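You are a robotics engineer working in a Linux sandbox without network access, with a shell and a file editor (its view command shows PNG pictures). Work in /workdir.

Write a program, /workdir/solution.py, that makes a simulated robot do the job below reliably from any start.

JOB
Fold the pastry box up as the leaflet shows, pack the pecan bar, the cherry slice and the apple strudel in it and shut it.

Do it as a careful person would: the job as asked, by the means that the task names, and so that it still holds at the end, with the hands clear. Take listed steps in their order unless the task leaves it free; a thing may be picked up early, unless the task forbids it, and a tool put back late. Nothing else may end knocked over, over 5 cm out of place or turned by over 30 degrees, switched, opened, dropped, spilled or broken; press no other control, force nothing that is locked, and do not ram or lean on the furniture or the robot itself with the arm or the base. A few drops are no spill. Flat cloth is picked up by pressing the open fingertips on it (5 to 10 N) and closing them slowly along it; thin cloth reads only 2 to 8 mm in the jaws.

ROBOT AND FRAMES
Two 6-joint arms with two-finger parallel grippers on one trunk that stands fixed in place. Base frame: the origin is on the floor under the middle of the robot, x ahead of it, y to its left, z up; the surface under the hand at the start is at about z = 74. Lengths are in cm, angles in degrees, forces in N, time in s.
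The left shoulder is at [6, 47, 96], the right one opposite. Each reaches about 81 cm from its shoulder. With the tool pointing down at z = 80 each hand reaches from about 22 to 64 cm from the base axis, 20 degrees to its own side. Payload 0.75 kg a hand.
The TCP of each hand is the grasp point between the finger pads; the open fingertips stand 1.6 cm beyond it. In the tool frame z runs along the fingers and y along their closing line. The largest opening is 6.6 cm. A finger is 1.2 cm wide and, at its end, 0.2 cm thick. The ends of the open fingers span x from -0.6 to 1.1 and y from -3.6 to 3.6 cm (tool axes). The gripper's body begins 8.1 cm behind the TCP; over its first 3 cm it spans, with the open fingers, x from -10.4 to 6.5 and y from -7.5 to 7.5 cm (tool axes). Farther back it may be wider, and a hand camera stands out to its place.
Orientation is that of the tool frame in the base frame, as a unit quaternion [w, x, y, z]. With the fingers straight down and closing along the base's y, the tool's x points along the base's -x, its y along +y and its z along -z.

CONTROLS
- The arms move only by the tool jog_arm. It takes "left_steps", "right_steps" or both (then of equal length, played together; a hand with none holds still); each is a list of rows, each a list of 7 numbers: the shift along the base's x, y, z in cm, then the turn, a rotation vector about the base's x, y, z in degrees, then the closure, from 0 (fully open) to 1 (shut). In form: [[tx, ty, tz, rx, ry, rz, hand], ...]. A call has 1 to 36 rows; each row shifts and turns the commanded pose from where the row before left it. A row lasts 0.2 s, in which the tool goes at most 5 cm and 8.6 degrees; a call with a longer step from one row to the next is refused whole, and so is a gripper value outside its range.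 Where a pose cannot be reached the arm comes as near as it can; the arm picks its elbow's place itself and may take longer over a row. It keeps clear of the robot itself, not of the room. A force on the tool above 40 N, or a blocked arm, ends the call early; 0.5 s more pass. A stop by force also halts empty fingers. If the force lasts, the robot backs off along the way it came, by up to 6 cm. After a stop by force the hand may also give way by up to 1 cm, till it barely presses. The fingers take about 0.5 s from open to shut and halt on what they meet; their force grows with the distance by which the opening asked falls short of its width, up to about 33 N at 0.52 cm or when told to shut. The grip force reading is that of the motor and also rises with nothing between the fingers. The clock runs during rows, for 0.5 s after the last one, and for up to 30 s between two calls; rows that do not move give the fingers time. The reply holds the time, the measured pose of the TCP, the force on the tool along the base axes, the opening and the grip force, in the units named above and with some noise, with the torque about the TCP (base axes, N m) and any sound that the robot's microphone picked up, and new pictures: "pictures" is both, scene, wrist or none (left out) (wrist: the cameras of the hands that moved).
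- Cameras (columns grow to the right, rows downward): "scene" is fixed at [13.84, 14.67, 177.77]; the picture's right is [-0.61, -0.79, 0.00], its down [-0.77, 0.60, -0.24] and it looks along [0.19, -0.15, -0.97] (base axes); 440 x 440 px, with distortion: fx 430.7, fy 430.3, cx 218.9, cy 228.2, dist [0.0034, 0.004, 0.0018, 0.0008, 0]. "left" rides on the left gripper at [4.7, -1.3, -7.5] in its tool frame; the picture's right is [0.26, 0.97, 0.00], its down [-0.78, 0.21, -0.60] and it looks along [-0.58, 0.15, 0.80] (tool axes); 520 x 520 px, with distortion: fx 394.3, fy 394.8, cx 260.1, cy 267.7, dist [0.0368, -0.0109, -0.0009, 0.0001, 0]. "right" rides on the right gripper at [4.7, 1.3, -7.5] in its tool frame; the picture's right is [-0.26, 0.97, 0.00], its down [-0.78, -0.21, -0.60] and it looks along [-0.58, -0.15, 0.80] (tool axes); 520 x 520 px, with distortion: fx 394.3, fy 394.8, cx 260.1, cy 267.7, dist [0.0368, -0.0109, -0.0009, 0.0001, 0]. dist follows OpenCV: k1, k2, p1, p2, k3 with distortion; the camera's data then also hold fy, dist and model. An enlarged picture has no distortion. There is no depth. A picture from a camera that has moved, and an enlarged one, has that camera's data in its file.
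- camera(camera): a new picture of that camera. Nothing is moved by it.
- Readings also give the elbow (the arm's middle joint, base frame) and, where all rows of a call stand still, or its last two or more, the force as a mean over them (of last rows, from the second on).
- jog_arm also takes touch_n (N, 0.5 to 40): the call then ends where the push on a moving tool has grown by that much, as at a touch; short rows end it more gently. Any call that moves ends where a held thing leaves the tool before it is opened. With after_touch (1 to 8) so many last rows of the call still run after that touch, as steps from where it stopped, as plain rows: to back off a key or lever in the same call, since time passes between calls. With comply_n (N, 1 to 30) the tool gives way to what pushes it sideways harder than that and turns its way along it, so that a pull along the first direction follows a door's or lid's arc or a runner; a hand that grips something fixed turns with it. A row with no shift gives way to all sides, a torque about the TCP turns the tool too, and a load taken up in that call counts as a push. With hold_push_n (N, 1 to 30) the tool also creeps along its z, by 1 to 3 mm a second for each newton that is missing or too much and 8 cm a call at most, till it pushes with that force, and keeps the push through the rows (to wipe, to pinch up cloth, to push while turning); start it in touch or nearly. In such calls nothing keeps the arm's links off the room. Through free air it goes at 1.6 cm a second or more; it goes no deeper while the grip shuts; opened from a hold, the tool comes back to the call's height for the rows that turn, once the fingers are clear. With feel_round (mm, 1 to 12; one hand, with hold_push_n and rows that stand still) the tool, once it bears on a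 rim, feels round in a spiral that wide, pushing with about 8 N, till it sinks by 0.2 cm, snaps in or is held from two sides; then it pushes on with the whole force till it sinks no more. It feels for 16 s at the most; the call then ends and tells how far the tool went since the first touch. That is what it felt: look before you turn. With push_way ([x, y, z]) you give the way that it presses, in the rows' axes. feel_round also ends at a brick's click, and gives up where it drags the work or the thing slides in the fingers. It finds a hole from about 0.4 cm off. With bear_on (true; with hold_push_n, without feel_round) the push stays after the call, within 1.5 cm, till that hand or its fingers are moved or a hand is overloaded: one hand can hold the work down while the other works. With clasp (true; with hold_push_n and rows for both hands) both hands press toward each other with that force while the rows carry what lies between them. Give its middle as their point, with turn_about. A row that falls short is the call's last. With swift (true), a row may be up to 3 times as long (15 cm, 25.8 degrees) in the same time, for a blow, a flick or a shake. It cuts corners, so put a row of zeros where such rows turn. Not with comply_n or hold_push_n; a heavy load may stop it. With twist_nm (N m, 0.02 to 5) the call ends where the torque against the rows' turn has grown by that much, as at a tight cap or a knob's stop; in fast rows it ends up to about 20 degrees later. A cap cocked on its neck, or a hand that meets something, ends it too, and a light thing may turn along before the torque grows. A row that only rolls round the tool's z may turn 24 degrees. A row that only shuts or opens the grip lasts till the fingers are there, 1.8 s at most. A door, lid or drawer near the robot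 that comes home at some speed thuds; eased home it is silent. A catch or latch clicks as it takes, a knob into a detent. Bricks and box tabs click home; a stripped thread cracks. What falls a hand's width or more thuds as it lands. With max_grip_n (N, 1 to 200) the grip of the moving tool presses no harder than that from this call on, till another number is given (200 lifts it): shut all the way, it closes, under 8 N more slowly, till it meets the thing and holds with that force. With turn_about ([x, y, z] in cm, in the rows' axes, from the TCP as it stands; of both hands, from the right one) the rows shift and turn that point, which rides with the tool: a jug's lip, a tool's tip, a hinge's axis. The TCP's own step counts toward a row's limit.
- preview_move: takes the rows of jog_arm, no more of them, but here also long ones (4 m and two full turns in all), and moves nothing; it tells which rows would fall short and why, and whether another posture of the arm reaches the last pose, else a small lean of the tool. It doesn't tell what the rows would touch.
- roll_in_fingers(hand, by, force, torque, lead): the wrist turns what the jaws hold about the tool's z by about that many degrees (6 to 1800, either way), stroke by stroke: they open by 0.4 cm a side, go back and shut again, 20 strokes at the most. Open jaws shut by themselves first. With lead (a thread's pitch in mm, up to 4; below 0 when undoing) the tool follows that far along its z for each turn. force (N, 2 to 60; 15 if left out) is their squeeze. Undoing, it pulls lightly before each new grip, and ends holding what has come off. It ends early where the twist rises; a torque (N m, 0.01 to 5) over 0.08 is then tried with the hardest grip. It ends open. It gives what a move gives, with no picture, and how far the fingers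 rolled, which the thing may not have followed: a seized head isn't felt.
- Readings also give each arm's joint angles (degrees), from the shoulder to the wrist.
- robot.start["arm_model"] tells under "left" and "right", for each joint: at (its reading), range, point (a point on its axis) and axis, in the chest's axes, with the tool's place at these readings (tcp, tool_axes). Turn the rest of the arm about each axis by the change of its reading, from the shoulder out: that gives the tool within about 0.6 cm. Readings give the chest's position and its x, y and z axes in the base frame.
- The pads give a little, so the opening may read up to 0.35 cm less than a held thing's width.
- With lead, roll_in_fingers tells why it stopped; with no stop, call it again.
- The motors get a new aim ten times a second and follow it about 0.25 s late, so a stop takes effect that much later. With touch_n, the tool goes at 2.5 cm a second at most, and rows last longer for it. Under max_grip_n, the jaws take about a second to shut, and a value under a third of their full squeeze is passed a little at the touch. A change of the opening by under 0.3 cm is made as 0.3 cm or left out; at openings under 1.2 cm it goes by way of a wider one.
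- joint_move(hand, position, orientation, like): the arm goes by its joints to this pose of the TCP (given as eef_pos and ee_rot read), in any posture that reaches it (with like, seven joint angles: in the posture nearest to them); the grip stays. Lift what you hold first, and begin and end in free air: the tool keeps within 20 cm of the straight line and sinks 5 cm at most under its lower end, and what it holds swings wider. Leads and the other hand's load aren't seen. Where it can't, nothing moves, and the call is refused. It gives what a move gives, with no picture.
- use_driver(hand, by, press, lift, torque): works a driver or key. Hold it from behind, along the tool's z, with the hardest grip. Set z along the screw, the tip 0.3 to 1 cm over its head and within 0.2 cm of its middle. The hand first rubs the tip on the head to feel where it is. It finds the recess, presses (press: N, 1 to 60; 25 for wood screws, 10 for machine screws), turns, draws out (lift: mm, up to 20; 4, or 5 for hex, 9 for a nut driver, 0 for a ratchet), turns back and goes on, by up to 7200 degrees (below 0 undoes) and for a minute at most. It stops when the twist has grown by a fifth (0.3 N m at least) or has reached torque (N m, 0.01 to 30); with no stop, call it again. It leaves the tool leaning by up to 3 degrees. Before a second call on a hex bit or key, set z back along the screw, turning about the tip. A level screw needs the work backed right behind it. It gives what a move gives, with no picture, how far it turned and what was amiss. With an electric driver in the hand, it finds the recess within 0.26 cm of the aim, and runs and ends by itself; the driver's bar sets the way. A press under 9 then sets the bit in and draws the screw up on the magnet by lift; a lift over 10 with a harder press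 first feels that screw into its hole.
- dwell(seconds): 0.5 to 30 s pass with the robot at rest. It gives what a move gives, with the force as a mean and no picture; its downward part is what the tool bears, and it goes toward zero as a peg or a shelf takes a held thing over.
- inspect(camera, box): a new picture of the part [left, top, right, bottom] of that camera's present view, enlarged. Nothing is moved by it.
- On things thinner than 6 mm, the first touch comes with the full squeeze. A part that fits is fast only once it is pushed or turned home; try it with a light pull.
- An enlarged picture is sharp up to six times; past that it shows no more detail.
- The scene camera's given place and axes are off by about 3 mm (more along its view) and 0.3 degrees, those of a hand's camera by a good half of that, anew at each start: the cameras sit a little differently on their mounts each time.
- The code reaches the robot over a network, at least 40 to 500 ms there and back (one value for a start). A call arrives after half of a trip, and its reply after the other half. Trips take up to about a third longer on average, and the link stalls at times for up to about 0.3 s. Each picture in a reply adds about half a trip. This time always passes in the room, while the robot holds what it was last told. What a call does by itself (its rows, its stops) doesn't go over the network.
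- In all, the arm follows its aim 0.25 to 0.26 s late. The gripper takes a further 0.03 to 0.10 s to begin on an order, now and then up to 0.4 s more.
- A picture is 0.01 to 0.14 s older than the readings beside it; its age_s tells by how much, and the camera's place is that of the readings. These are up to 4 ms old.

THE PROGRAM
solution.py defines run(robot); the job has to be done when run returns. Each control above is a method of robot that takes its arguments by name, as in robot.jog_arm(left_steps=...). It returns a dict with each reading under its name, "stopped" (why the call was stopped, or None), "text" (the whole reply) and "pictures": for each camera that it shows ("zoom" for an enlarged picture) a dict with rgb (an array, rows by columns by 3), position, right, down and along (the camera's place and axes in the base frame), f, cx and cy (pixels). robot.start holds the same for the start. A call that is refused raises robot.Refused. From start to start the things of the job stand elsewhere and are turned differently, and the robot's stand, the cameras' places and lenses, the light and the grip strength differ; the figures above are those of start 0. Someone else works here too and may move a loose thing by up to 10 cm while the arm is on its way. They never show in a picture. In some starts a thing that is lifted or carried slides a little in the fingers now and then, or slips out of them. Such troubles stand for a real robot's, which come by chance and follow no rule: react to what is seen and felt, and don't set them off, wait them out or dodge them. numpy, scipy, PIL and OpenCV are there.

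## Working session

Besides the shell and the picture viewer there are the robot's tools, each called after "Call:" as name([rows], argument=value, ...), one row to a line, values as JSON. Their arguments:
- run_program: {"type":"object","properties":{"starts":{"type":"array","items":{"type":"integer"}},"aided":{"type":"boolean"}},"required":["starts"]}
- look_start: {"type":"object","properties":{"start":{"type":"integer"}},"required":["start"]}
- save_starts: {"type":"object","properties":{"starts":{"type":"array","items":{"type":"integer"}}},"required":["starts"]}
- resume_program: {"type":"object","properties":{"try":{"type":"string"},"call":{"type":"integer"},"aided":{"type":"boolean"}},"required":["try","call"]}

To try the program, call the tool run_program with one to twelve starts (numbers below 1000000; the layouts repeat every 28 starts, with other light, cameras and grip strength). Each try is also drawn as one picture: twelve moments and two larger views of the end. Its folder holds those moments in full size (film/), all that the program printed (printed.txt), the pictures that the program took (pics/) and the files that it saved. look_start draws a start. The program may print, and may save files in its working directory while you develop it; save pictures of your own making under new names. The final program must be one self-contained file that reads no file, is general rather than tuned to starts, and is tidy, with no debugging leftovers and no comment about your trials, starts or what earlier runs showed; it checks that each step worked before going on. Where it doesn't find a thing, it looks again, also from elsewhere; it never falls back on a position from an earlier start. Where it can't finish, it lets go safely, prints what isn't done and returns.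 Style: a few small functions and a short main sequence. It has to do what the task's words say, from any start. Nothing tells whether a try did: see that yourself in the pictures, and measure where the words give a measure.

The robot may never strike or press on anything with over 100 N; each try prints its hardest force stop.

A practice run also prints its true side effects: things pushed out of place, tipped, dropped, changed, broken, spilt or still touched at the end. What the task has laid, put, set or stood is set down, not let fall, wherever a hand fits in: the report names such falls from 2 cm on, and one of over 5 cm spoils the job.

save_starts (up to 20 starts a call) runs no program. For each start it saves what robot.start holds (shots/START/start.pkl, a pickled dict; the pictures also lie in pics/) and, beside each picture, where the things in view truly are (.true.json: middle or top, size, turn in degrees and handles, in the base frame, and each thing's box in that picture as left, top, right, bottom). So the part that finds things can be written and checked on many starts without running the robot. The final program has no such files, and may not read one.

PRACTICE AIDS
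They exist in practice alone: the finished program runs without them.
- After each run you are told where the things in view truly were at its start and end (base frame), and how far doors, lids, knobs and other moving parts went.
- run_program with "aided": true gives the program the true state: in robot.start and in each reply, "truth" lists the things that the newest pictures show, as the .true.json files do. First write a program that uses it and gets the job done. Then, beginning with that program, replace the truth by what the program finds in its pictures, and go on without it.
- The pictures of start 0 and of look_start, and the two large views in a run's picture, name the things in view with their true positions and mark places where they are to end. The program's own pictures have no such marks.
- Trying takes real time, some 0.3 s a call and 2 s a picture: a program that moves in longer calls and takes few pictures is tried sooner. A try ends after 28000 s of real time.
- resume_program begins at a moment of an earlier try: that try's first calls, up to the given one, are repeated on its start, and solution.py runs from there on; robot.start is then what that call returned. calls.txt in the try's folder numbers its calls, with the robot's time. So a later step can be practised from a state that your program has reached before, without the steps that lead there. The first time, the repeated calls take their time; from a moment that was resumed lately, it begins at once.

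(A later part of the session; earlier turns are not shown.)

```bash
sed -n 520,1020p /workdir/solution.py
```

```text
        p, R = fk(self.hand, q + self.errors[:6])
        return p + self.errors[6:9], R

    def pose(self):
        return self.true(self.read_joints())

    def tip(self):
        """Where the point between the fingertips is, in the box's frame."""
        p, R = self.pose()
        return self.cell.in_box_frame(p + R @ fingertip())

    def goal(self):
        return self.true(self.q)

    def joints(self, p, R):
        return ik(self.hand, p - self.errors[6:9], R) - self.errors[:6]

    def leeway(self, *poses):
        return min(leeway(self.joints(*pose[:2])) for pose in poses)

    def aim(self, q):
        """The pose to ask for so that the joints come to rest at q, pushing with the load."""
        self.way = np.clip(self.way + (q - self.q) / 0.2, -1, 1)
        self.q = q
        elbow, _, tcp, _ = chain(self.hand, q)
        sag = np.zeros(6)
        sag[1:3] = -0.023 * np.hypot(*(tcp - SHOULDER[self.hand])[:2]), -0.012 * np.hypot(*(tcp - elbow)[:2])
        push = GIVE * (self.load @ jacobian(self.hand, q)[3:]) * 1.8 / np.pi if self.load.any() else 0
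        return fk(self.hand, np.clip(q + sag + push + FRICTION * self.way + self.trim, *LIMITS.T))

    def rows(self, q):
        p, R = self.aim(q)
        shift, spin = p - self.sent[0], rvec(R @ self.sent[1].T)
        n = int(max(np.linalg.norm(shift) / 4.9, np.linalg.norm(spin) / 8.5)) + 1
        self.sent = p, R
        return [[float(x) for x in (*shift / n, *spin / n, self.grip)]] * n

    def follow(self, poses, step=3.0, turn=6.0, rest=0, **options):
        """Straight through the poses; a pose may have a new opening as its third entry."""
        path, (p, R), grip = [], self.goal(), self.grip
        for pose in poses:
            shift, spin = pose[0] - p, rvec(pose[1] @ R.T)
            new_grip = float(np.clip(1 - pose[2] / OPEN, 0, 1)) if len(pose) > 2 else grip
            n = int(max(np.linalg.norm(shift) / step, np.linalg.norm(spin) / turn)) + 1
            path += [(self.joints(p + t * shift, rv(t * spin) @ R), grip + t * (new_grip - grip))
                     for t in np.arange(1, n + 1) / n]
            p, R, grip = pose[0], pose[1], new_grip
        return self.play(path + path[-1:] * rest, **options)

    def play(self, path, load=None, **options):
        """Runs (joints, grip) pairs while the load goes to a new one. Tells whether the arm got through."""
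        if min(leeway(q) for q, _ in path) < -1:
            raise Trouble(f'the {self.hand} hand cannot reach')
        loads = np.linspace(self.load, self.load if load is None else load, len(path) + 1)[1:]
        rows = []
        for (q, self.grip), self.load in zip(path, loads):
            rows += self.rows(q)
        for start in range(0, len(rows), 36):
            reply = self.cell.call('jog_arm', **{self.hand + '_steps': rows[start:start + 36]}, pictures='none', **options)
            if reply['stopped'] or 'out of reach' in reply['text']:
                self.forget_aim()
                if reply['stopped']:
                    self.other().recover()
                return False
        return True

    def shortfall(self, poses, load):
        """By how much the robot's body or its other arm would keep the hand from these poses and from pushing there."""
        probe = copy.copy(self)
        rows = [row for pose in poses for row in probe.rows(self.joints(*pose))]
        probe.load = load
        reply = self.cell.call('preview_move', **{self.hand + '_steps': rows + probe.rows(probe.q)})
        gaps = [float(gap) for gap in re.findall(r'short by ([0-9.]+) cm', reply['text'])]
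        return sum(gaps) + ('fall short' in reply['text'])

    def other(self):
        return self.cell.left if self.hand == 'right' else self.cell.right

    def recover(self):
        """A stop takes the aim from both arms: takes up this one's push again."""
        load = self.load
        self.forget_aim()
        if load.any():
            self.push(load)

    def move(self, p, R, **options):
        return self.follow([(p, R)], **options)

    def swing(self, p, R):
        """A long way through free air, the wrist going round the way that its joints allow."""
        self.wake()
        start, end = self.q, self.joints(p, R)
        p0 = self.goal()[0]
        n = int(max(np.linalg.norm(p - p0) / 3.2, np.abs(end - start)[[0, 3, 4, 5]].sum() / 7)) + 1
        path = []
        for t in np.arange(1, n + 1) / n:
            q = start + t * (end - start)
            straight = self.joints(p0 + t * (p - p0), self.true(q)[1])
            path.append((straight if leeway(straight) > 0 else q, self.grip))
        return self.play(path)

    def settle(self, within=0.15, tries=3):
        """Takes out what the hand is still off its goal, in free air."""
        self.wake()
        for _ in range(tries):
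            (p, R), (p0, R0) = self.pose(), self.goal()
            if np.linalg.norm(p - p0) < within and np.linalg.norm(rvec(R @ R0.T)) < 4 * within:
                break
            miss = self.q - self.read_joints()
            wrong = np.abs(miss) > 0.06
            self.trim = np.clip(self.trim + np.where(miss * self.way > 0.5 * np.abs(miss), miss, 0.4 * miss) * wrong, -1.5, 1.5)
            self.way = np.where(wrong, np.sign(miss), self.way)
            self.play([(self.q, self.grip)])

    def set_opening(self, opening, rest=2, **options):
        self.grip = float(np.clip(1 - opening / OPEN, 0, 1))
        return self.play([(self.q, self.grip)] * (1 + rest), **options)

    def push(self, load):
        """Stays where it is and pushes with this force."""
        return self.play([(self.q, self.grip)] * (1 + int(np.linalg.norm(load - self.load) / 4)), load=load)

    def firmer(self, force):
        """The load that brings the downward push that is felt nearer to this force."""
        down = 0.65 * (force - self.read('contact_force')[2]) - self.load[2]
        return np.array([*self.load[:2], -np.clip(down, force - 9, force + 12)])

    def wake(self):
        """In free air, replaces an aim that is guessed, or that the robot has cut short, by a known one."""
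        if not self.guessed and np.linalg.norm(self.pose()[0] - self.goal()[0]) < 1.2:
            return
        self.trim = np.zeros(6)
        p, R = self.aim(self.q)
        self.cell.call('joint_move', hand=self.hand, position=p.tolist(),
                       orientation=np.roll(Rotation.from_matrix(R).as_quat(), 1).tolist())
        self.sent, self.guessed = (p, R), False

    def view(self, held=None):
        """A new picture from this hand's camera, placed where the camera truly is. held: corners of what it holds."""
        picture = self.cell.call('camera', camera=self.hand)['pictures'][self.hand]
        (p0, R0), (p, R) = self.read_pose(), self.pose()
        eye = p + R @ (R0.T @ (picture['position'] - p0) + self.errors[9:])
        axes = R @ R0.T @ np.column_stack([picture['right'], picture['down'], picture['along']])
        fingers = [finger_corners(side, self.read('opening')) @ R.T + p for side in (-1, 1)]
        return View(picture, eye, axes, fingers + ([] if held is None else [held]))


class Cell:
    """The robot, and one estimate (a Kalman filter) of both arms' errors and the box's state."""
    ERRORS = {'left': slice(0, 12), 'right': slice(12, 24)}
    BOX = 24

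    def __init__(self, robot):
        self.robot, self.reply, self.clicks = robot, robot.start, 0
        self.wood = self.tray = None
        self.left, self.right = Arm(self, 'left'), Arm(self, 'right')
        self.box = Box([40, 12, TABLE], np.eye(3))
        arm = [1, 0.6, 0.6, 2.8, 2.5, 2.8, 0.6, 0.4, 0.3, 0.15, 0.15, 0.15]
        self.cov = np.diag(np.array(arm * 2 + [9, 9, 25] + [0.1] * len(CREASES)) ** 2)

    def call(self, name, **arguments):
        try:
            reply = getattr(self.robot, name)(**arguments)
        except self.robot.Refused as refusal:
            raise Trouble(f'{name} was refused: {refusal}')
        self.reply = {**self.reply, **reply}
        self.clicks += 'click' in reply['text']
        return reply

    def doubt(self, shift=0.0, turn=0.0, **creases):
        """Notes that the box may have been moved, and its creases bent, by about so much."""
        spread = [shift, shift, turn] + [creases.get(name.replace(' ', '_'), 0) for name in CREASES]
        self.cov[self.BOX:, self.BOX:] += np.diag(np.square(spread))

    def expect(self, name, angle, spread):
        """Notes where a crease should be now."""
        i = self.BOX + 3 + CREASES.index(name)
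        self.cov[i] = self.cov[:, i] = 0
        self.box.angles[name], self.cov[i, i] = angle, spread ** 2

    def spread(self, name):
        return np.sqrt(self.cov.diagonal()[self.BOX + 3 + CREASES.index(name)])

    def look(self, arm, maybe=(), reach=0, turn=0, held=None):
        """Fits the box to a picture from the hand's camera. Tells whether it was found there.

        maybe lists other angles that its creases may have. With reach and turn it is sought
        that far from where it was thought to be."""
        view = arm.view(held)
        p, R = arm.pose()
        cov, found = self.cov.copy(), []
        if reach:
            place = slice(self.BOX, self.BOX + 3)
            cov[place] = cov[:, place] = 0
            cov[place, place] = np.diag(np.square([2.5, 2.5, 6]))
        places = candidates(view, self.box, reach, turn) if reach else [self.box]
        for box in [place.bent(angles) for place in places for angles in ({}, *maybe)]:
            A = np.zeros((6 + len(CREASES), len(cov)))
            A[:6, self.ERRORS[arm.hand]] = -np.hstack(
                [jacobian(arm.hand, arm.read_joints()), np.eye(6)[:, 3:], np.vstack([0 * R, R])])
            A[3:5, self.BOX:self.BOX + 2] = np.eye(2)
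            A[:6, self.BOX + 2] = [*UP, *np.cross(UP, p - box.p) * np.pi / 180]
            A[6:, self.BOX + 3:] = np.eye(len(CREASES))
            prior = A @ cov @ A.T + np.diag(np.square([0.25] * 3 + [0.06] * 3 + [0.3] * len(CREASES)))
            found.append((*fit(view, box, p, prior), box, A, prior))
        _, step, posterior, quality, box, A, prior = max(found, key=lambda f: f[0])
        if quality < 0.38:
            return False
        self.box, self.cov = box, cov
        gain = self.cov @ A.T @ np.linalg.inv(prior)
        change = gain @ step
        self.cov = self.cov - gain @ (prior - posterior) @ gain.T
        for other in (self.left, self.right):
            other.errors += change[self.ERRORS[other.hand]]
        x, y, yaw, *angles = change[self.BOX:]
        self.box = self.box.stepped(np.array([0, 0, yaw, x, y, 0, *angles]), self.box.p)
        return True

    def at(self, *xyz):
        return self.box.point(xyz)

    def in_box_frame(self, point):
        return (point - self.box.p) @ self.box.R


# ---------------------------------------------------------------- looking and travelling
SAFE = TABLE + 14
AHEAD, LEFT = np.eye(3)[:2]


def homeward(arm, point):
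    return unit((SHOULDER[arm.hand] - point) * [1, 1, 0])


def drawn_in(arm, p, R):
    """The pose, drawn toward the shoulder if it lies just beyond the stretched arm."""
    poses = [(p + pull * homeward(arm, p), R) for pull in np.arange(0, 4, 0.2)]
    return next((pose for pose in poses if arm.leeway(pose) > -0.5), (p, R))


def travel(arm, p, R, height=SAFE):
    """Up, across and down to the pose."""
    p0, R0 = arm.goal()
    if p0[2] < height - 1:
        arm.move(*drawn_in(arm, np.array([*p0[:2], height]), R0))
    arm.swing(*drawn_in(arm, np.array([*p[:2], max(p[2], height)]), R))
    if p[2] < height:
        arm.move(p, R)


def leaning(arm, point, closing, toward, tilt):
    """Tool axes: leaning by tilt toward a direction, the hand's camera on the side of its shoulder."""
    R = frame(-UP * cosd(tilt) - toward * sind(tilt), closing)
    return R if np.cross(R[:, 1], -UP) @ homeward(arm, point) > 0 else R @ Rz(180)


def easiest(arm, choices, poses, ease=16, least=1):
    """The first choice whose poses are reached with ease, or else the one that comes nearest to that."""
    rooms = [min(ease, arm.leeway(*poses(choice))) for choice in choices]
    if max(rooms) < least:
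        raise Trouble(f'the {arm.hand} hand cannot reach')
    return choices[int(np.argmax(rooms))]


def posture(arm, points, closing, toward=None, least=0):
    """The most upright tool axes with which the fingertips reach all the points with ease."""
    toward = homeward(arm, points[0]) if toward is None else toward
    choices = [leaning(arm, points[0], closing, toward, tilt) for tilt in range(least, 50, 2)]
    return easiest(arm, choices, lambda R: [put(fingertip(), p + z * UP, R) for p in points for z in (0, 9)])


def overlook(point, heading, distance, lean=15):
    """A pose from which the hand's camera, turned toward heading, has the point in its clear middle."""
    R = Rz(heading) @ Ry(lean) @ frame(-UP, LEFT)
    p, R = put(np.array([4.7, 0, -7.5]) + distance * unit([-0.45, 0, 0.89]), point, R)
    return p + UP * max(0, TABLE + 11 - p[2]), R


def survey(arm, point, distance=30, veer=0):
    """Takes the open hand to where its camera has a good view of the point."""
    heading = atand(*-homeward(arm, point)[1::-1]) + veer
    views = [overlook(point, heading, distance, lean) for lean in range(15, -36, -3)]
    travel(arm, *easiest(arm, views, lambda pose: [pose], 15))
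    if arm.read('opening') < OPEN - 0.4:
        arm.set_opening(OPEN)


def park(arm):
    place = np.array([30, 34 if arm.hand == 'left' else -34, TABLE + 28])
    travel(arm, place, leaning(arm, place, LEFT, AHEAD, 0))


def find_blank(cell):
    arm = cell.left
    for place, heading in (((40, 20), -10), ((38, 22), -60), ((45, 10), 20)):
        travel(arm, *overlook([*place, TABLE], heading, 42))
        if cell.look(arm, reach=22, turn=60):
            return
    raise Trouble('the blank was not found')


def locate(cell, arm, maybe=()):
    """Updates the box from where the hand is. If it is not where it was, seeks it; then tells False."""
    cell.doubt(0.1, 0.2)
    if cell.look(arm, maybe):
        return True
    for veer in (0, -35, 35):
        survey(arm, cell.at(0, 3, 0), 38, veer)
        if cell.look(arm, maybe, reach=13, turn=32):
            return False
    raise Trouble('the box was lost from sight')


def inspect(cell, arm, x, y, distance=28, veer=0, maybe=()):
    """Looks at this part of the box."""
    for _ in range(3):
        survey(arm, cell.at(x, y, 2), distance, veer)
        if locate(cell, arm, maybe):
            return
    raise Trouble('the box cannot be made out')


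def see_pastry(cell, name, point, distance, least):
    point = np.array([*point[:2], TABLE + 1.6])
    survey(cell.right, point, distance)
    view = cell.right.view()
    if cell.wood is None:
        cell.wood = np.median(tints(view)[view.clear > 0], 0)
    return spot(view, cell.wood, name, point, distance / 2, least)


def find_pastry(cell, name, near=None):
    """Its middle and turn, seen from right above: first near the given place, then all over the table."""
    wide = [(place, 44) for place in ((43, -24), (36, -12), (53, -16), (35, -36), (53, -35), cell.box.p)]
    for least in (0.62, 0.52):
        for point, distance in wide if near is None else [(near, 28)] + wide:
            found = see_pastry(cell, name, point, distance, least)
            if found and (distance > 28 or np.linalg.norm(found[0][:2] - point[:2]) > 4):
                found = see_pastry(cell, name, found[0], 28, least)
            if found:
                return found
    raise Trouble(f'the {name} was not found')


# ---------------------------------------------------------------- moving and holding the box
def press_on(arm, point, R, force):
    """Sets the shut fingertips on the point, or on what they meet just above it, and pushes down."""
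    travel(arm, *put(fingertip(), point + 8 * UP, R), height=TABLE + 11)
    arm.set_opening(0.2, max_grip_n=SQUEEZE)
    arm.move(*put(fingertip(), point + UP, R), step=1.5)
    arm.settle(0.25)
    arm.move(*put(fingertip(), point, R), step=0.4)
    early = arm.pose()[0][2] - arm.goal()[0][2]
    if early > 0.2:
        arm.move(*put(fingertip(), point + (early - 0.05) * UP, R))
    arm.push(-force * UP)


def lift_off(arm, height=9):
    arm.push(np.zeros(3))
    p, R = arm.goal()
    arm.move(*drawn_in(arm, p + height * UP, R), step=1.5)


def clear_of_tray(cell, front, places):
    """The first of the places (x, y, yaw) at which the box, reaching this far to its front, is off the tray."""
    middle, turn = cell.tray
    tray = middle + np.array([(a, b, 0) for a in range(-12, 13) for b in range(-8, 9)]) @ Rz(turn).T
    for x, y, yaw in places:
        X, Y, _ = ((tray - [x, y, 0]) @ Rz(yaw)).T
        if not ((np.abs(X) < 13) & (Y > -front)).any():
            break
    return Box([x, y, TABLE], Rz(yaw), cell.box.angles)


def slide(cell, shift):
    """Drags the flat blank with a fingertip."""
    arm, start = cell.left, cell.at(0, 8, THICK) + 2 * unit(shift)
    R = posture(arm, [start, start + shift], LEFT)
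    press_on(arm, start, R, 10)
    arm.move(arm.goal()[0] + shift, R, step=0.8, load=-10 * UP + 3 * unit(shift))
    lift_off(arm)
    cell.box.p += shift
    cell.doubt(1.5, 6)


def carry(cell, goal):
    """Takes the box by its left side and slides it to the goal."""
    arm, box, held = cell.left, cell.box, [-11.2, 3, THICK / 2]
    start, end = box.point(held, 'left'), goal.bent({'left': 88}).point(held, 'left')
    turn = goal.R @ box.R.T
    choices = [leaning(arm, start, box.R[:, 0], box.R[:, 1], tilt) for tilt in range(0, 44, 2)]
    R = easiest(arm, choices, lambda R: [put(fingertip(), point + z * UP, S) for z in (0, 9)
                                         for point, S in ((start, R), (end, turn @ R))])
    travel(arm, *put(fingertip(), start + 8 * UP, R))
    opening = 4 if box.angles['top'] < 78 else 3
    arm.follow([(*put(fingertip(), start + 3 * UP, R), opening), put(fingertip(), start, R)], step=1)
    arm.set_opening(0, 3, max_grip_n=15)
    arm.move(*put(fingertip(), start + 0.4 * UP, R))
    arm.move(*put(fingertip(), end + 0.3 * UP, turn @ R), step=1, turn=2.5, rest=1)
    p, S = arm.goal()
    arm.set_opening(opening)
    lift_off(arm)
    box.R = S @ R.T @ box.R
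    box.p += (p + S @ fingertip() - box.bent({'left': 88}).point(held, 'left')) * [1, 1, 0]
    cell.doubt(1, 3, left=2)


def place_box(cell, goal, look_at=0):
    for _ in range(4):
        if np.linalg.norm(cell.box.p - goal.p) < 1.2 and abs(cell.box.yaw() - goal.yaw()) < 4:
            return
        carry(cell, goal)
        inspect(cell, cell.left, 0, look_at, 30)
    raise Trouble('the box does not come to where it is needed')


def pin(cell, holder):
    """Holds the base down, from the hand's own end of the box. Gives the place, in the box's frame."""
    s = 1 if holder.hand == 'left' else -1
    point = cell.at(0, 6 * s, THICK)
    toward = unit(s * cell.box.R[:, 1] + homeward(holder, point))
    press_on(holder, point, posture(holder, [point], cell.box.R[:, 0], toward, 28), 22)
    return cell.in_box_frame(point)


def hold(cell, holder, arm, y):
    """One hand holds the base down; the other then looks at its work."""
    for _ in range(3):
        place = pin(cell, holder)
        inspect(cell, arm, 0, y)
        if np.linalg.norm(holder.tip() - place) < 2.5:
            return
        lift_off(holder)
    raise Trouble('the box cannot be held down')


# ---------------------------------------------------------------- creasing a panel that lies on the table
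PRESS, SQUEEZE, ROCK = 24.0, 11.0, 44.0
# For each go at a crease: the outer fingertip's gap over the table (degrees) and its bite on a flat panel's edge (N).
GOES = ((0.35, 16), (0.35, 20), (0.35, 22), (0.1, 20), (0.6, 21), (0.2, 23)) * 2


def rest_angle(peak):
    """Where a crease springs back to after it was bent this far."""
    return 0.62 * max(0, peak - 12)


class Pinch:
    """One fingertip stands on the card inside a crease; the other takes the panel's edge and,
    as the hand rocks inward and shuts, carries it up and over."""

    def __init__(self, cell, arm, name, along, width):
        self.cell, self.arm, self.name, self.along, self.width = cell, arm, name, along, width
        self.aim()
        self.side = max((1, -1), key=self.room)

    def aim(self):
        parent, point, axis, _ = PANELS['top' if self.name == 'inner' else self.name]
        box = self.cell.box
        self.angle = angle = box.angles[self.name]
        self.out = box.R @ np.cross(UP, [*axis, 0])
        self.inset = min(OPEN - 0.45 - self.width * cosd(max(0, angle - 8)) - angle / 150, 0.85 * self.width)
        self.anchor = box.point([*(point + np.abs(axis) * self.along), THICK], parent) - self.inset * self.out

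    def room(self, side):
        self.side = side
        return self.arm.leeway(self.pose(0, OPEN, 6), self.lookout(),
                               *[self.pose(tilt, opening) for tilt in np.linspace(0, ROCK, 9) for opening in (1, OPEN)])

    def farthest(self):
        """How far the hand can rock."""
        return next((tilt for tilt in np.arange(ROCK, 30, -3)
                     if self.arm.leeway(self.pose(tilt, 1), self.pose(tilt, OPEN)) > 0.5), 30)

    def pose(self, tilt, opening, lift=0.0):
        R = rv(tilt * np.cross(self.out, UP)) @ frame(-UP, self.side * self.out)
        return put(fingertip(-self.side, opening), self.anchor + lift * UP, R)

    def lookout(self):
        """A pose from which the camera sees the panel and the card inside it."""
        p, R = self.pose(15, OPEN, 11)
        return p - 5 * self.out, R

    def opening_for(self, angle, tilt):
        """The opening at which the outer finger has the panel at this angle."""
        r = np.linspace(0, self.width, 200)
        u = r * cosd(angle) + THICK / 2 * sind(angle) + self.inset
        z = r * sind(angle) - THICK / 2 * (cosd(angle) + 1)
        across, up = u * cosd(tilt) + z * sind(tilt), z * cosd(tilt) - u * sind(tilt)
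        return (across - 0.05 * up)[up >= 0].max(initial=0.4)

    def planted(self):
        p, R = self.arm.pose()
        return p + R @ fingertip(-self.side, self.arm.read('opening'))

    def rock(self, tilt, opening, asked, squeeze=SQUEEZE, rest=2):
        """Turns about the planted fingertip, keeping up its push. Gives the new opening, or 0 after a stop."""
        through = self.arm.follow([(*self.pose(tilt, opening), asked)], turn=2, rest=rest,
                                  load=self.arm.firmer(PRESS), max_grip_n=squeeze)
        return self.arm.read('opening') * through
```

```bash
sed -n 1020,1400p /workdir/solution.py
```

```text
        return self.arm.read('opening') * through

    def plant(self, gap):
        """Stands the inner fingertip on the card, the outer one off the table by gap degrees. Gives the tilt."""
        arm, tilt, axis = self.arm, 1.0, np.cross(self.out, UP)
        arm.wake()
        arm.follow([self.pose(tilt, OPEN, 6), self.pose(tilt, OPEN, 0.8)], step=1.6)
        arm.settle()
        arm.move(*self.pose(tilt, OPEN), step=0.4)
        arm.push(-PRESS * UP)
        on_one = arm.read('torque') @ axis
        while self.angle < 22 and tilt > -7:
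            tilt -= 0.7
            arm.move(*self.pose(tilt, OPEN), rest=1)
            if arm.read('torque') @ axis > on_one + 0.8:
                tilt += gap
                break
        arm.move(*self.pose(tilt, OPEN), rest=2, load=-PRESS * (UP + 0.25 * self.out))
        return tilt

    def pry(self, tilt, bite):
        """Bites the edge of a low panel and rocks till it slips. Gives the tilt and the angle reached."""
        level, reached, squeeze = tilt, 0, bite if self.angle < 3.5 else SQUEEZE
        opening = self.rock(tilt, 6.1, 4.0, min(squeeze, 16), rest=5)
        while tilt < self.farthest() - 5 and opening > 4.4:
            reached = self.angle + (tilt - level + 3) * 6.1 / self.width
            tilt += 6
            opening = self.rock(tilt, opening - 0.1, 4.0, squeeze, rest=1)
        return tilt, reached

    def close(self, tilt, peak):
        """Shuts the fingers on a raised panel, rocking inward. Gives the tilt and the angle reached."""
        opening = asked = self.arm.read('opening')
        last = self.farthest()
        for _ in range(24):
            goal = self.opening_for(92 + (peak - 92) * tilt / last, tilt)
            if opening > asked + 0.25 or opening < goal + 0.2:
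                if tilt >= last:
                    break
                tilt = min(last, tilt + 7)
                goal = self.opening_for(92 + (peak - 92) * tilt / last, tilt)
            asked = max(goal - 0.1, opening - 0.7)
            opening = self.rock(tilt, opening - 0.2, asked)
            if not opening:
                return tilt, (self.angle + peak) / 2
        return tilt, peak

    def fold(self, peak, gap, bite):
        """Gives the angle at which the panel should stay. The tip leaves the card upright, or it may take it along."""
        arm, level = self.arm, self.plant(gap)
        first = self.planted()
        tilt, reached = self.pry(level, bite) if self.angle < 30 else (level, 0)
        if self.angle > 12 and tilt - level < 7 and not arm.guessed:
            tilt, reached = self.close(tilt, peak)
        arm.grip = 1 - arm.read('opening') / OPEN
        push = -UP * (4 if arm.guessed else 0.6 * PRESS)
        arm.follow([(*self.pose(tilt, OPEN), OPEN)], step=0.3, rest=2, load=push)
        arm.move(*self.pose(8, OPEN), turn=5, rest=1, load=0.55 * push)
        self.cell.box.p += (self.planted() - first) * [1, 1, 0]
        arm.push(np.zeros(3))
        arm.move(*self.pose(8, OPEN, 6))
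        return max(self.angle, rest_angle(reached))


def crease(cell, name, along, width, peak, enough):
    """The left hand folds a panel over, as often as it takes till it stays at enough degrees."""
    arm = cell.left
    for gap, bite in GOES:
        if cell.box.angles[name] >= enough:
            return
        pinch = Pinch(cell, arm, name, along, width)
        travel(arm, *pinch.lookout(), height=TABLE + 11)
        if arm.grip:
            arm.set_opening(OPEN, 1)
        if not locate(cell, arm):
            continue
        pinch.aim()
        angle = pinch.fold(peak, gap, bite)
        cell.doubt(0.8, 2.5)
        cell.expect(name, angle, 5 if angle >= rest_angle(peak) else 8 + angle / 6)
        inspect(cell, arm, *cell.in_box_frame(pinch.anchor - 3 * pinch.out)[:2], 30,
                maybe=[{name: pinch.angle}, {name: (pinch.angle + angle) / 2}])
        if angle > 60 and cell.box.angles[name] > 50:
            peak = min(180, peak + np.clip((enough + 2 - cell.box.angles[name]) / 0.62, 0, 8))
    raise Trouble(f'the {name} panel does not stay up')


# ---------------------------------------------------------------- the ears and the front wall
def fold_ear(cell, arm, name):
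    """One finger sweeps the ear half way in; the other then pinches it flat against the side.

    Tells whether the fingers felt both layers."""
    sx, sy = np.sign(PANELS[name][3][0])
    out, end = sx * cell.box.R[:, 0], sy * cell.box.R[:, 1]
    corner = cell.at(8.4 * sx, 8.6 * sy, 0)

    def poses(R, stations):
        return [(*put(fingertip(), corner + (inner + outer) / 2 * out + beyond * end + z * UP, R), outer - inner)
                for inner, outer, beyond, z in stations]
    sweep = [(x - 5.6, x, y, 1.2) for x, y in ((3, 3.7), (0.3, 3.7), (-1.4, 3.7), (-2.6, 2.9), (-3.4, 1.4), (-3.5, -0.6))]
    change = [(-8.8, -3.2, 4.2, 1.6), (-1.7, 3.9, 5.4, 2)]
    pinch = [(-1.7, 3.4, 2.6, 2), (-2.7, 2.4, 0.6, 2), (-2.7, 2.4, -1.2, 2), (-2.4, 1.1, -2.8, 2), (-0.6, 0.6, -2.8, 2)]
    choices = [rv(-aside * cell.box.R[:, 1]) @ leaning(arm, corner, out, end, tilt)
               for aside in (0, 4, 8, 12) for tilt in range(26, 44, 2)]
    R = easiest(arm, choices, lambda R: poses(R, sweep + change + pinch), 10)
    p = poses(R, sweep)[0][0]
    travel(arm, p + 6 * UP, R, height=TABLE + 9)
    arm.set_opening(5.6, 0, max_grip_n=SQUEEZE)
    arm.move(p + UP, R, step=1.5)
    arm.settle(0.25)
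    arm.follow(poses(R, sweep), step=0.8, rest=1)
    arm.follow(poses(R, change), step=1.5)
    arm.follow(poses(R, pinch[:3]), step=0.8)
    arm.follow(poses(R, pinch[3:]), step=0.25)
    arm.set_opening(0, 4)
    doubled = 0.5 < arm.read('opening') < 1.2
    arm.follow(poses(R, [(-3, 1.4, -2.8, 2)]), step=0.25, rest=1)
    arm.follow(poses(R, [(-3.2, 2.4, 3, 2), (-3.2, 2.4, 4, 8)]), step=1.2)
    cell.expect(name, 94, 3 if doubled else 12)
    cell.doubt(0.3, 1.5, **{PANELS[name][0]: 3})
    return doubled


def fold_ears(cell, arm, holder, end):
    """Folds both ears at one end in. The holder stays on the base."""
    y = 9 if end == 'back' else -9
    hold(cell, holder, arm, y)
    for name in (f'left {end} ear', f'right {end} ear'):
        for _ in range(3):
            if cell.box.angles[name] < 78:
                doubled = fold_ear(cell, arm, name)
                inspect(cell, arm, 0, y, maybe=[] if doubled else [{name: 10}, {name: 50}])
        if cell.box.angles[name] < 78:
            raise Trouble(f'the {name} does not stay in')


# Angles of the front, its top and its inner wall; the hand's tilt; Y of the finger behind the wall.
LIFT = ((20, 11, 50, 32, -19), (45, 10, 48, 30, -17), (66, 9, 46, 30, -14), (77, 12, 60, 30, -11))
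ROLL = ((60, 5, 22, 30, -16), (76, 6, 26, 30, -13), (84, 8, 38, 30, -11.3), (84, 10, 58, 30, -10.5),
        (83, 12, 84, 30, -10.1), (84, 22, 112, 25, -9.5), (88, 38, 124, 13, -9.2), (90, 58, 116, 4, -9.2))
ROLL_AGAIN = ((83, 12, 84, 30, -9.5), *ROLL[-3:])


def roll_poses(arm, box, stages, height=0.6):
    """Poses that bring the leading finger to the inner wall, then those that roll the wall over.

    A wall that was rolled before is raised by the finger behind it instead."""
    X, Y, _ = box.R.T
    if box.angles['front'] < 20:
        low = box.point([3, -18.4, 0], 'inner') * [1, 1, 0] + (TABLE + height) * UP
        stations = [(low + ahead * Y + up * UP, 33, 0.3) for ahead, up in ((-1.3, 6), (-1.3, 0), (-0.3, 0), (1.1, 1.3))]
    elif box.angles['top'] + box.angles['inner'] > 72:
        stages, rest = ROLL_AGAIN, box.angles['front']
        stations = [(box.bent({'front': front}).point([3, -12.3, 0], 'front') + (4.5 + ahead) * Y + (4.5 + up) * UP, 45, 6.4)
                    for front, ahead, up in ((rest, -2.3, 5), (rest, -2.3, 0), (rest, 0, 0), (max(rest, 66), 0, 0), (86, 0, 0))]
    else:
        stations = [(box.point([3, -17.6, -off], 'inner') + up * UP, 30, 5) for off, up in ((2.5, 4), (1.5, 0))]
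    for front, top, inner, tilt, behind in stages:
        tip = box.bent({'front': front, 'top': top, 'inner': inner}).point([3, -17.6, 0], 'inner')
        stations.append((tip, tilt, np.clip(((tip - box.p) @ Y - behind) / cosd(tilt), 0.3, 6)))

    def poses(upright):
        lead = fingertip(np.sign(upright[:, 1] @ Y), 1) * [0, 1, 0]
        return [(*put(fingertip() + opening * lead, tip, rv(tilt * X) @ upright), opening)
                for tip, tilt, opening in stations]
    return poses(easiest(arm, [leaning(arm, box.p, Y, -X, aside) for aside in range(0, 28, 2)], poses, 8))


def reach_front(arm, above, near):
    travel(arm, *above[:2], height=TABLE + 11)
    arm.set_opening(above[2], 1, max_grip_n=200)
    arm.follow([near], step=1)
    arm.settle(0.2)


def lift_front(cell):
    """Bends the front up by its inner wall, so that it stays about half way."""
    arm = cell.right
    if not cell.left.load.any():
        hold(cell, cell.left, arm, -9)
    for height in (0.6, 0.35, 0.15):
        above, low, touching, lifting, *rising = roll_poses(arm, cell.box, LIFT, height)
        reach_front(arm, above, low)
        arm.follow([touching], step=0.5)
        arm.follow([lifting], step=0.5, load=3 * cell.box.R[:, 1])
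        arm.follow(rising, step=0.5, turn=2)
        arm.follow([rising[1], (rising[1][0] + 2 * UP - 4 * cell.box.R[:, 1], rising[1][1])], step=1, load=np.zeros(3))
        flat = dict(cell.box.angles)
        for name, angle, spread in (('front', 42, 10), ('top', 6, 5), ('inner', 35, 10)):
            cell.expect(name, angle, spread)
        cell.doubt(0.3, 1.5)
        inspect(cell, arm, 0, -11, 28, 25, maybe=[flat])
        if cell.box.angles['front'] >= 20:
            return
    raise Trouble('the front wall does not come up')


def roll_front(arm, poses):
    """Rolls the inner wall over the ears and pinches the double wall. Tells whether that came together."""
    above, near, *rising, flat, sloping, steep, upright = poses
    reach_front(arm, above, near)
    arm.follow(rising, step=0.5, turn=2)
    way = -UP - 0.2 * arm.cell.box.R[:, 1]
    arm.follow([flat], step=0.3, load=10 * way)
    for force in np.minimum(30, np.arange(16, 66, 2)):
        if not 3.3 < arm.tip()[2] < 5.8 or not arm.follow([flat], rest=6, load=force * way):
            break
    if arm.tip()[2] > 3.5:
        return False
    for onward in ([sloping], [steep, upright], [upright]):  # the last for when the wall's snapping over stops the hand
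        arm.follow(onward, step=0.3, turn=2, load=-8 * UP)
    arm.set_opening(0, 4)
    return 0.5 < arm.read('opening') < 1.3


def press_ridge(arm, point, R, force):
    """Pushes on the wall's top, ever harder, till it clicks. Tells whether the fingertips stayed on it."""
    clicks = arm.cell.clicks
    arm.move(*put(fingertip(), point + 1.2 * UP, R), step=1, rest=1)
    arm.settle()
    if np.linalg.norm(arm.tip() - arm.cell.in_box_frame(point)) > 2.5:
        return False
    arm.move(*put(fingertip(), point, R), step=0.3)
    for felt in (10, 18, 24, 27, 29, *[force] * 7):
        stayed = arm.move(*arm.goal(), rest=5, load=arm.firmer(felt)) and arm.tip()[2] > 4.45
        if arm.cell.clicks > clicks or not stayed:
            break
    lift_off(arm, 2.5)
    return stayed


def tab_axes(cell, aside, tilt):
    """Tool axes that lean over the left side, between the robot's body and the right hand."""
    toward = cell.box.R @ [-sind(aside), cosd(aside), 0]
    return frame(-UP * cosd(tilt) - toward * sind(tilt), -toward)


def press_tabs(cell):
    """The left hand presses the wall's top till the tabs click into their slots."""
    arm, holder, clicks = cell.left, cell.right, cell.clicks
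    ridge = cell.at(-6.2, holder.tip()[1] + 0.25, 5.1)
    choices = [tab_axes(cell, *lean) for lean in ((74, 41), (74, 38), (74, 35), (74, 32), (66, 36), (60, 33), (74, 44))]
    lift_off(arm, 7)
    arm.swing(*put(fingertip(), ridge + 2 * UP - 9 * choices[-1][:, 2], choices[-1]))
    gaps = [arm.shortfall([put(fingertip(), ridge + z * UP, R) for z in (1.5, 0)], -46 * UP) for R in choices]
    if min(gaps) > 7:
        return False
    R = choices[int(np.argmin(gaps))]
    for squeeze in (8, 2):
        if holder.read('grip_force') > 12:
            holder.set_opening(0, 3, max_grip_n=squeeze)
    for inward in (0, -0.3, 0.3, 0, -0.6, 0.6):
        if cell.clicks == clicks:
            press_ridge(arm, cell.at(-6.2, holder.tip()[1] + 0.25 + inward, 5.1), R, 31)
    arm.move(*put(fingertip(), ridge + 4 * UP - 9 * R[:, 2], R))
    return cell.clicks > clicks


def press_home(cell):
    """The right hand lets the locked wall go and presses its top flat, the fingertips turned across it."""
    arm, ridge = cell.right, cell.at(3, cell.right.tip()[1] + 0.3, 5.1)
    arm.push(np.zeros(3))
    arm.set_opening(3)
    lift_off(arm, 7)
    park(cell.left)
    R = easiest(arm, [arm.goal()[1] @ Rz(turn) for turn in (90, -90)], lambda R: [put(fingertip(), ridge, R)])
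    arm.swing(*put(fingertip(), ridge + 3 * UP, R))
    arm.set_opening(0.2, max_grip_n=SQUEEZE)
    for inward in (0, -0.3, 0.3):
        if press_ridge(arm, ridge + inward * cell.box.R[:, 1], R, 32):
            return


def lock_front(cell):
    """Rolls the front wall over the ears and locks its tabs."""
    arm = cell.right
    for _ in range(3):
        hold(cell, cell.left, arm, -9)
        poses = roll_poses(arm, cell.box, ROLL)
        if roll_front(arm, poses) and press_tabs(cell):
            cell.doubt(0.6, 2)
            for name in ('front', 'top', 'inner', 'left', 'right', 'left front ear', 'right front ear'):
                cell.expect(name, 89, 1)
            return press_home(cell)
        if not cell.left.load.any():
            pin(cell, cell.left)
        arm.follow(poses[-4:1:-1], step=0.5, turn=3, load=np.zeros(3), max_grip_n=200)
        lift_off(arm, 6)
        lift_off(cell.left)
        park(cell.left)
        cell.doubt(0.6, 2, left=4, right=4)
        for name, angle in (('front', 50), ('top', 25), ('inner', 65)):
            cell.expect(name, angle, 15)
        inspect(cell, arm, 0, -9, 28, 25, maybe=[{'front': 88, 'top': 30, 'inner': 110}])
    raise Trouble('the tabs of the front wall do not lock')


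# ---------------------------------------------------------------- packing
PAD, SOFT = np.array([0.42, 0, 1.0]), 3.5
# Where each pastry is lowered and where it is laid, across the box; the cherry slice moves the pecan bar up.
LANES = {'pecan bar': (3.9, 3.9), 'cherry slice': (-1.5, 0.55), 'apple strudel': (-4.4, -4.4)}


def approach(middle, R):
    """The pose from which the hand has a last look at the pastry."""
    return put(PAD + [-2.5, 0, 7], middle + 3 * UP, R)


def pastry_axes(cell, name, middle, yaw):
    """The tool's axes for taking the pastry and for laying it lengthwise in the box.

    One that lies far out is taken askew, which the jaws put right, and at need with one finger higher."""
    arm, (X, Y, _) = cell.right, cell.box.R.T
    lane, turn = cell.at(LANES[name][0], 0, 2), (yaw - cell.box.yaw() + 90) % 180 - 90
    lays = [leaning(arm, lane, X, -Y, tilt) for tilt in range(0, 41, 4)]

    def poses(axes):
        return [approach(middle, axes[0])] + [put(PAD, point + z * UP, R) for z in (0, 9) for point, R in zip((middle, lane), axes)]
    for skew, roll in ((0, 0), (8, 0), (16, 0), (16, 6), (22, 6), (22, 12), (22, 18), (22, 24)):
        choices = [(Rz(turn + flip + a) @ rv(b * Y) @ lay, lay)
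                   for lay in lays for flip in (0, 180) for a in {skew, -skew} for b in {roll, -roll}]
        with contextlib.suppress(Trouble):
            return easiest(arm, choices, poses, 10, 4)
    raise Trouble(f'the {name} is out of reach')


def take_pastry(cell, name, middle, yaw, sure):
    """Grips the pastry softly, unless its place is unsure and a last look misses it. Gives the tool's axes for laying it."""
    arm = cell.right
    R, lay = pastry_axes(cell, name, middle, yaw)
    travel(arm, *approach(middle, R), height=TABLE + 11)
    found = spot(arm.view(), cell.wood, name, middle, 3, 0.4)
    offset = np.abs((found[0] - middle) @ Rz(yaw))[:2] if found else np.full(2, np.inf)
    if not sure and (np.any(offset > (1.2, 4.5)) or abs(sind(found[1] - yaw)) > 0.25):
        return None
    point = np.array([*middle[:2], TABLE + PASTRIES[name] - 0.3 - 1.3 * abs(R[2, 1])])
    in_box = np.abs(cell.in_box_frame(point)[:2]).max() < 8
    arm.follow([(*put(PAD, point + 3.5 * UP, R), 4.9 if in_box else 6)], step=1.5)
    arm.settle(0.2)
    arm.move(*put(PAD, point, R), step=0.7)
    arm.set_opening(0, 6, max_grip_n=SOFT)
    return lay


def holds_pastry(arm):
    return 2.3 < arm.read('opening') < 4.6


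def box_in_place(cell, held):
    """Looks at the box past what the right hand holds; if that hides too much of it, with the left hand."""
    if cell.look(cell.right, held=held):
        return True
    survey(cell.left, cell.at(0, 18, 2), 38)
    seen = cell.look(cell.left)
    park(cell.left)
    return seen


def carry_to_lane(cell, name, R):
    """Carries the pastry over its lane, looks at the box and sets it down. Tells whether it got there.

    The farther the wrist turns, the more the pastry tips on the way, and so the higher it is carried."""
    arm, (p0, R0), (lowered, laid) = cell.right, cell.right.goal(), LANES[name]

    def pose(x, z):
        return put(PAD, cell.at(x, 0.2, THICK + PASTRIES[name] - 0.7 + z), R)
    high = 6.5 + min(3.5, abs(arm.joints(*pose(lowered, 7))[5] - arm.q[5]) / 55)
    if not (holds_pastry(arm) and arm.move(p0 + high * UP, R0, step=1.2) and holds_pastry(arm)):
        return False
    cell.doubt(0.1, 0.2)
    corners = np.array([cell.at(lowered + x, y, z) for x in (-2.1, 2.1) for y in (-6, 6) for z in (high, high + 3)])
    if not (arm.swing(*pose(lowered, high)) and holds_pastry(arm) and box_in_place(cell, corners)):
        return False
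    arm.move(*pose(lowered, 3.2), step=1.2)
    arm.settle(0.15)
    return holds_pastry(arm) and arm.move(*pose(lowered, 0.3), step=0.6) and holds_pastry(arm) \
        and arm.follow([pose(laid, 0.3), pose(laid, 0)], step=0.3)


def lay_pastry(cell, name, R):
    """Sets what the right hand holds down in its lane, or else where it lay."""
```

```bash
sed -n 1400,1700p /workdir/solution.py
```

```text
    """Sets what the right hand holds down in its lane, or else where it lay."""
    arm, (p0, R0), width, there = cell.right, cell.right.goal(), cell.right.read('opening'), False
    with contextlib.suppress(Trouble):
        there = carry_to_lane(cell, name, R)
    if not there and holds_pastry(arm):
        travel(arm, p0 + 2 * UP, R0, height=p0[2] + 10)
        arm.move(p0, R0, step=0.7)
    arm.set_opening(max(width, 3.4) + 0.7, 3)
    lift_off(arm, 8)


def pack(cell, name):
    """Takes the pastry from wherever it lies till it is seen lying in its lane."""
    near, before = cell.tray[0], np.zeros(3)
    for attempt in range(6):
        middle, yaw = find_pastry(cell, name, near)
        X, Y, _ = cell.in_box_frame(middle)
        if abs(X - LANES[name][1]) < 1.1 and abs(Y) < 2.6 and abs(sind(yaw - cell.box.yaw())) < 0.16:
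            return
        if attempt:
            inspect(cell, cell.right, 0, 0)
        lay = take_pastry(cell, name, middle, yaw, np.linalg.norm(middle - before) < 1)
        if lay is not None:
            lay_pastry(cell, name, lay)
        near, before = cell.at(*cell.right.tip()), middle
    raise Trouble(f'the {name} does not come to lie in the box')


# ---------------------------------------------------------------- the lid
AJAR = [{'back': back, 'lid': lid, 'right wing': 88 if lid > 60 else 65}
        for back, lid in ((0, 0), (16, 0), (35, 28), (52, 54), (88, 72), (90, 91))]
# The arguments of lid_pose: till the back wall stands, round the lid's edge, and till both wings are in.
UPRIGHT = ((8, 0, 20, 58), (16, 0, 12, 58), (40, 5, 11, 58), (52, 14, 10, 56), (60, 24, 9, 54), (66, 28, 5, 52),
           (72, 30, 3.5, 50), (80, 32, 3.5, 48))
ROUND = ((4, 45), (4, 43, 15, 11), (4, 41, 22, 19, 5.9), (4, 40, 24, 26, 5.1))
WINGS_IN = ((40, 4.2, 36, 24, 29, 5.1), (50, 4.5, 36, 24, 30, 5.1), (60, 5, 36, 23, 30, 5.1), (64, 6, 38, 14, 18, 5.8),
            (68, 7.5, 42, 0, 0, 5), (74, 9, 45, 0, 0, 2))


def wing_pose(box, back=0.0):
    """The pose in which the fingers have the left wing at the angle at which it enters the box and rubs on its side."""
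    X, Y, _ = box.R.T
    R = frame(-UP * cosd(40) - Y * sind(40), X)
    R = rv(0.85 * back * X) @ rv(-5 * Y) @ (R if R[2, 0] < 0 else R @ Rz(180))
    box = box.bent({'back': back, 'lid': back / 20, 'left wing': 85})
    return put(fingertip(), box.point([-9.4, 22.4, THICK / 2], 'left wing'), R)


def raise_lid(cell):
    """Bends the lid up by its left wing, so that a finger fits under it."""
    arm, (p, R) = cell.left, wing_pose(cell.box)
    travel(arm, p + 6 * UP, R, height=TABLE + 9)
    arm.set_opening(3.5, 0, max_grip_n=8)
    arm.move(p + 0.2 * UP, R, step=1)
    arm.settle(0.12, 4)
    arm.set_opening(0, 4)
    if not 0.1 < arm.read('opening') < 0.7:
        raise Trouble('the left wing is not between the fingers')
    arm.follow([wing_pose(cell.box, back) for back in np.linspace(8, 80, 10)], step=1, turn=3)
    arm.set_opening(4)
    lift_off(arm, 4)


def guard_pose(cell, opening):
    """The right hand's lower fingertip on the front wall; the upper one guides the flap in as it opens."""
    point, Y = cell.at(0, -8.3, 5), cell.box.R[:, 1]
    R = leaning(cell.right, point, Y, -Y, 45)
    return put(fingertip(-np.sign(R[2, 1]), opening), point, R)


def hold_front(cell):
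    """The right hand holds the box down by its front wall; the left one then looks at the lid."""
    for _ in range(3):
        p, R = guard_pose(cell, 0)
        press_on(cell.right, p + R @ fingertip(), R, 18)
        inspect(cell, cell.left, 0, 20, 36)
        x, y, z = cell.right.tip()
        if abs(x) < 1.5 and -8.85 < y < -7.6 and 4.4 < z < 5.8:
            return
        lift_off(cell.right)
    raise Trouble('the box cannot be held down')


def lid_pose(arm, back, lid, u, tilt, aside=0, roll=0, opening=OPEN):
    """One fingertip on the lid's outer face, u from its crease. Leaning aside and rolling take the other
    round the lid's edge to the right wing."""
    box = arm.cell.box.bent({'back': back, 'lid': lid})
    X, along = box.R[:, 0], box.frames()['lid'][0][:, 1]
    R = rv(-aside * along) @ rv(-tilt * X) @ leaning(arm, box.p, X, -X, 0) @ Rz(roll)
    return *put(fingertip(-np.sign(R[:, 1] @ X), opening), box.point([3.8, 13.4 + u, -0.35], 'lid'), R), opening


def way_to_wing(arm):
    """The poses that lead behind the lid, push the back wall upright and take the right wing."""
    back, lid = arm.cell.box.angles['back'], arm.cell.box.angles['lid']
    if lid < 42:
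        return [lid_pose(arm, *station) for station in UPRIGHT] + [lid_pose(arm, 91, 25, *hand) for hand in ROUND]
    return [lid_pose(arm, back, lid, *hand) for hand in ROUND] + [lid_pose(arm, 85, 40, 2.5, *ROUND[-1][1:])]


def push_lid(arm, lid, *hand):
    """Pushes the lid on to this angle, the harder the more the hand lags, and makes up for its giving way sideways."""
    p, R, opening = lid_pose(arm, 91, lid, *hand)
    X, inward = arm.cell.box.R[:, 0], arm.cell.box.R @ [0, -cosd(lid), -sind(lid)]
    for force in range(3, 16, 3):
        aside = np.clip((arm.pose()[0] - arm.goal()[0]) @ X - 0.6, 0, 1)
        arm.follow([(p - aside * X, R, opening)], step=0.5, turn=3, load=force * inward)
        if (p - arm.pose()[0]) @ inward < 0.5:
            return
    raise Trouble('the lid is stuck')


def shut_lid(cell):
    """The right hand holds the box; the left one pushes the lid over and holds the springy right wing in."""
    arm, guard, Y = cell.left, cell.right, cell.box.R[:, 1]
    hold_front(cell)
    if cell.box.angles['back'] < 10:
        raise_lid(cell)
    poses = way_to_wing(arm)
    travel(arm, poses[0][0] + 15 * UP + 3 * Y, poses[0][1], height=arm.goal()[0][2])
    arm.set_opening(OPEN, 0, max_grip_n=SQUEEZE)
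    arm.follow(poses[:-3], step=1.2, turn=3)
    arm.follow(poses[-3:], step=0.5, turn=3, load=-3 * Y)
    for station in WINGS_IN:
        push_lid(arm, *station)
    guard.follow([(*guard_pose(cell, 1.2), 1.2)], step=0.2, rest=2)
    push_lid(arm, 82, 10.5, 45, 0, 0, 0.2)
    guard.push(np.zeros(3))
    guard.move(guard.goal()[0] + 8 * (UP - Y), guard.goal()[1])
    arm.follow([lid_pose(arm, 90, 90, 12, 45, 0, 0, 0.2)], step=0.3, rest=3, load=-10 * UP)
    lift_off(arm, 14)


def is_shut(cell):
    """Looks with each hand at how the lid stands."""
    for arm, y in ((cell.left, 8), (cell.right, 0)):
        park(arm.other())
        inspect(cell, arm, 0, y, 36, maybe=AJAR)
    return cell.box.angles['back'] > 83 and cell.box.angles['back'] + cell.box.angles['lid'] > 175


# ---------------------------------------------------------------- the job
def get_bearings(cell):
    """Finds the blank and the tray; seeing the blank from several sides shows each arm's errors."""
    find_blank(cell)
    inspect(cell, cell.left, 0, 10, 30, -30)
    park(cell.left)
    inspect(cell, cell.right, 0, -5, 34)
    inspect(cell, cell.right, 0, -8, 24, 30)
    cell.tray = find_pastry(cell, 'cherry slice')
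    park(cell.right)


def between_the_hands(cell):
    return clear_of_tray(cell, 21.5, [(39, y, -11) for y in np.arange(14.5, 22, 0.5)])


def within_lid_reach(cell):
    return clear_of_tray(cell, 11.5, [(41.2, y, 8 - 2 * y) for y in np.arange(4, 11, 0.5)])


def fold_sides(cell):
    """The blank is first slid to where the left hand reaches its left edge."""
    for _ in range(4):
        edge, pinch = cell.at(-12.9, 0, 0)[0], Pinch(cell, cell.left, 'left', 0, 4.5)
        shift = np.array([np.clip(edge, 28, 31) - edge, max(0, 15.5 - cell.box.p[1]), 0])
        if edge > 26 and pinch.room(pinch.side) > 8 or np.linalg.norm(shift) < 1 or pinch.angle > 70:
            break
        slide(cell, shift)
        inspect(cell, cell.left, 0, 0, 32)
    crease(cell, 'left', 0, 4.5, 134, 70)
    place_box(cell, between_the_hands(cell))
    crease(cell, 'right', 3, 4.5, 134, 70)


def fold_all_ears(cell):
    """The inner wall is raised a little first, while the hand that does it has room there."""
    crease(cell, 'inner', 0, 5.0, 100, 12)
    place_box(cell, between_the_hands(cell))
    inspect(cell, cell.left, 0, 9)
    fold_ears(cell, cell.left, cell.right, 'back')
    lift_off(cell.right)
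    park(cell.right)
    fold_ears(cell, cell.right, cell.left, 'front')


def fold_front(cell):
    if cell.box.angles['front'] < 20:
        lift_front(cell)
        park(cell.right)
        lift_off(cell.left)
    place_box(cell, clear_of_tray(cell, 12.5, [(38.6, y, 0) for y in np.arange(10, 15, 0.5)]))
    if cell.box.angles['top'] < 78:
        lock_front(cell)
    park(cell.right)


def crease_lid(cell):
    """The flap and the left wing are to stand upright; the right wing is left springy, to hold the lid shut."""
    inspect(cell, cell.left, 0, 0)
    place_box(cell, within_lid_reach(cell), 10)
    crease(cell, 'flap', 0, 3.7, 170, 89)
    crease(cell, 'left wing', 23, 3.7, 152, 84)
    crease(cell, 'right wing', 23, 3.7, 116, 59)
    park(cell.left)


def pack_pastries(cell):
    inspect(cell, cell.right, 0, 0)
    for name in LANES:
        pack(cell, name)


def shut_box(cell):
    if not is_shut(cell):
        if cell.left.leeway(*way_to_wing(cell.left), *[lid_pose(cell.left, 91, *station) for station in WINGS_IN]) < 5:
            park(cell.right)
            place_box(cell, within_lid_reach(cell), 10)
            park(cell.left)
        shut_lid(cell)
        cell.doubt(0.5, 2)
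        for name in ('back', 'lid', 'flap', 'left wing', 'right wing'):
            cell.expect(name, 90, 5)
        if not is_shut(cell):
            raise Trouble('the lid does not stay shut')
    park(cell.right)


def any_of(*creases):
    return [{name: angle} for name in creases for angle in (5, 50, 90)]


# Each step, what it is for, and how the creases may stand after a trouble in it.
STEPS = ((get_bearings, 'finding the blank and the pastries', []),
         (fold_sides, 'folding the sides up', any_of('left', 'right')),
         (fold_all_ears, 'folding the ears in', any_of(*[name for name in CREASES if 'ear' in name])),
         (fold_front, 'locking the front wall', [{'front': 88, 'top': 30, 'inner': 110}, {'front': 50, 'top': 15, 'inner': 50}]),
         (crease_lid, "folding the lid's flap and wings", any_of('flap', 'left wing', 'right wing')),
         (pack_pastries, 'packing the pastries', []),
         (shut_box, 'shutting the lid', AJAR))


def let_go(cell):
    """Draws both hands back from the work, the one that holds it down last, and takes them aside."""
    for arm in sorted((cell.left, cell.right), key=lambda arm: -arm.load[2]):
        with contextlib.suppress(Trouble):
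            arm.push(np.zeros(3))
            arm.set_opening(min(OPEN, arm.read('opening') + 1.5))
            p, R = arm.goal()
            arm.move(*drawn_in(arm, p - 5 * R[:, 2], R), step=1)
        with contextlib.suppress(Trouble):
            park(arm)


def take_stock(cell, maybe):
    """Looks anew at where the box is and how its creases stand."""
    cell.doubt(1, 4, **{name.replace(' ', '_'): 8 for angles in maybe for name in angles})
    for arm in (cell.left, cell.right):
        inspect(cell, arm, 0, 4, 36, maybe=maybe)
        park(arm)


def attempt(cell, step, maybe):
    """Does a step, going at it again after a trouble. Gives the last trouble if it cannot be done."""
    trouble = None
    for _ in range(3):
        try:
            if trouble and cell.tray:
                take_stock(cell, maybe)
            return step(cell)
        except Trouble as error:
            trouble = error
            let_go(cell)
    return trouble


def run(robot):
    cell = Cell(robot)
    for i, (step, _, maybe) in enumerate(STEPS):
        trouble = attempt(cell, step, maybe)
        if trouble:
            print(f'Stopped, since {trouble}. Not done:', '; '.join(what for _, what, _ in STEPS[i:]) + '.')
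            return
    print('The box is folded, packed and shut.')
```

```bash
cd /workdir/dev; cp -r src src_101; cp /workdir/solution.py final_101.py; md5sum /workdir/solution.py
```

```text
15641f62ea36d657684229ae4f9d9bf4  /workdir/solution.py
```

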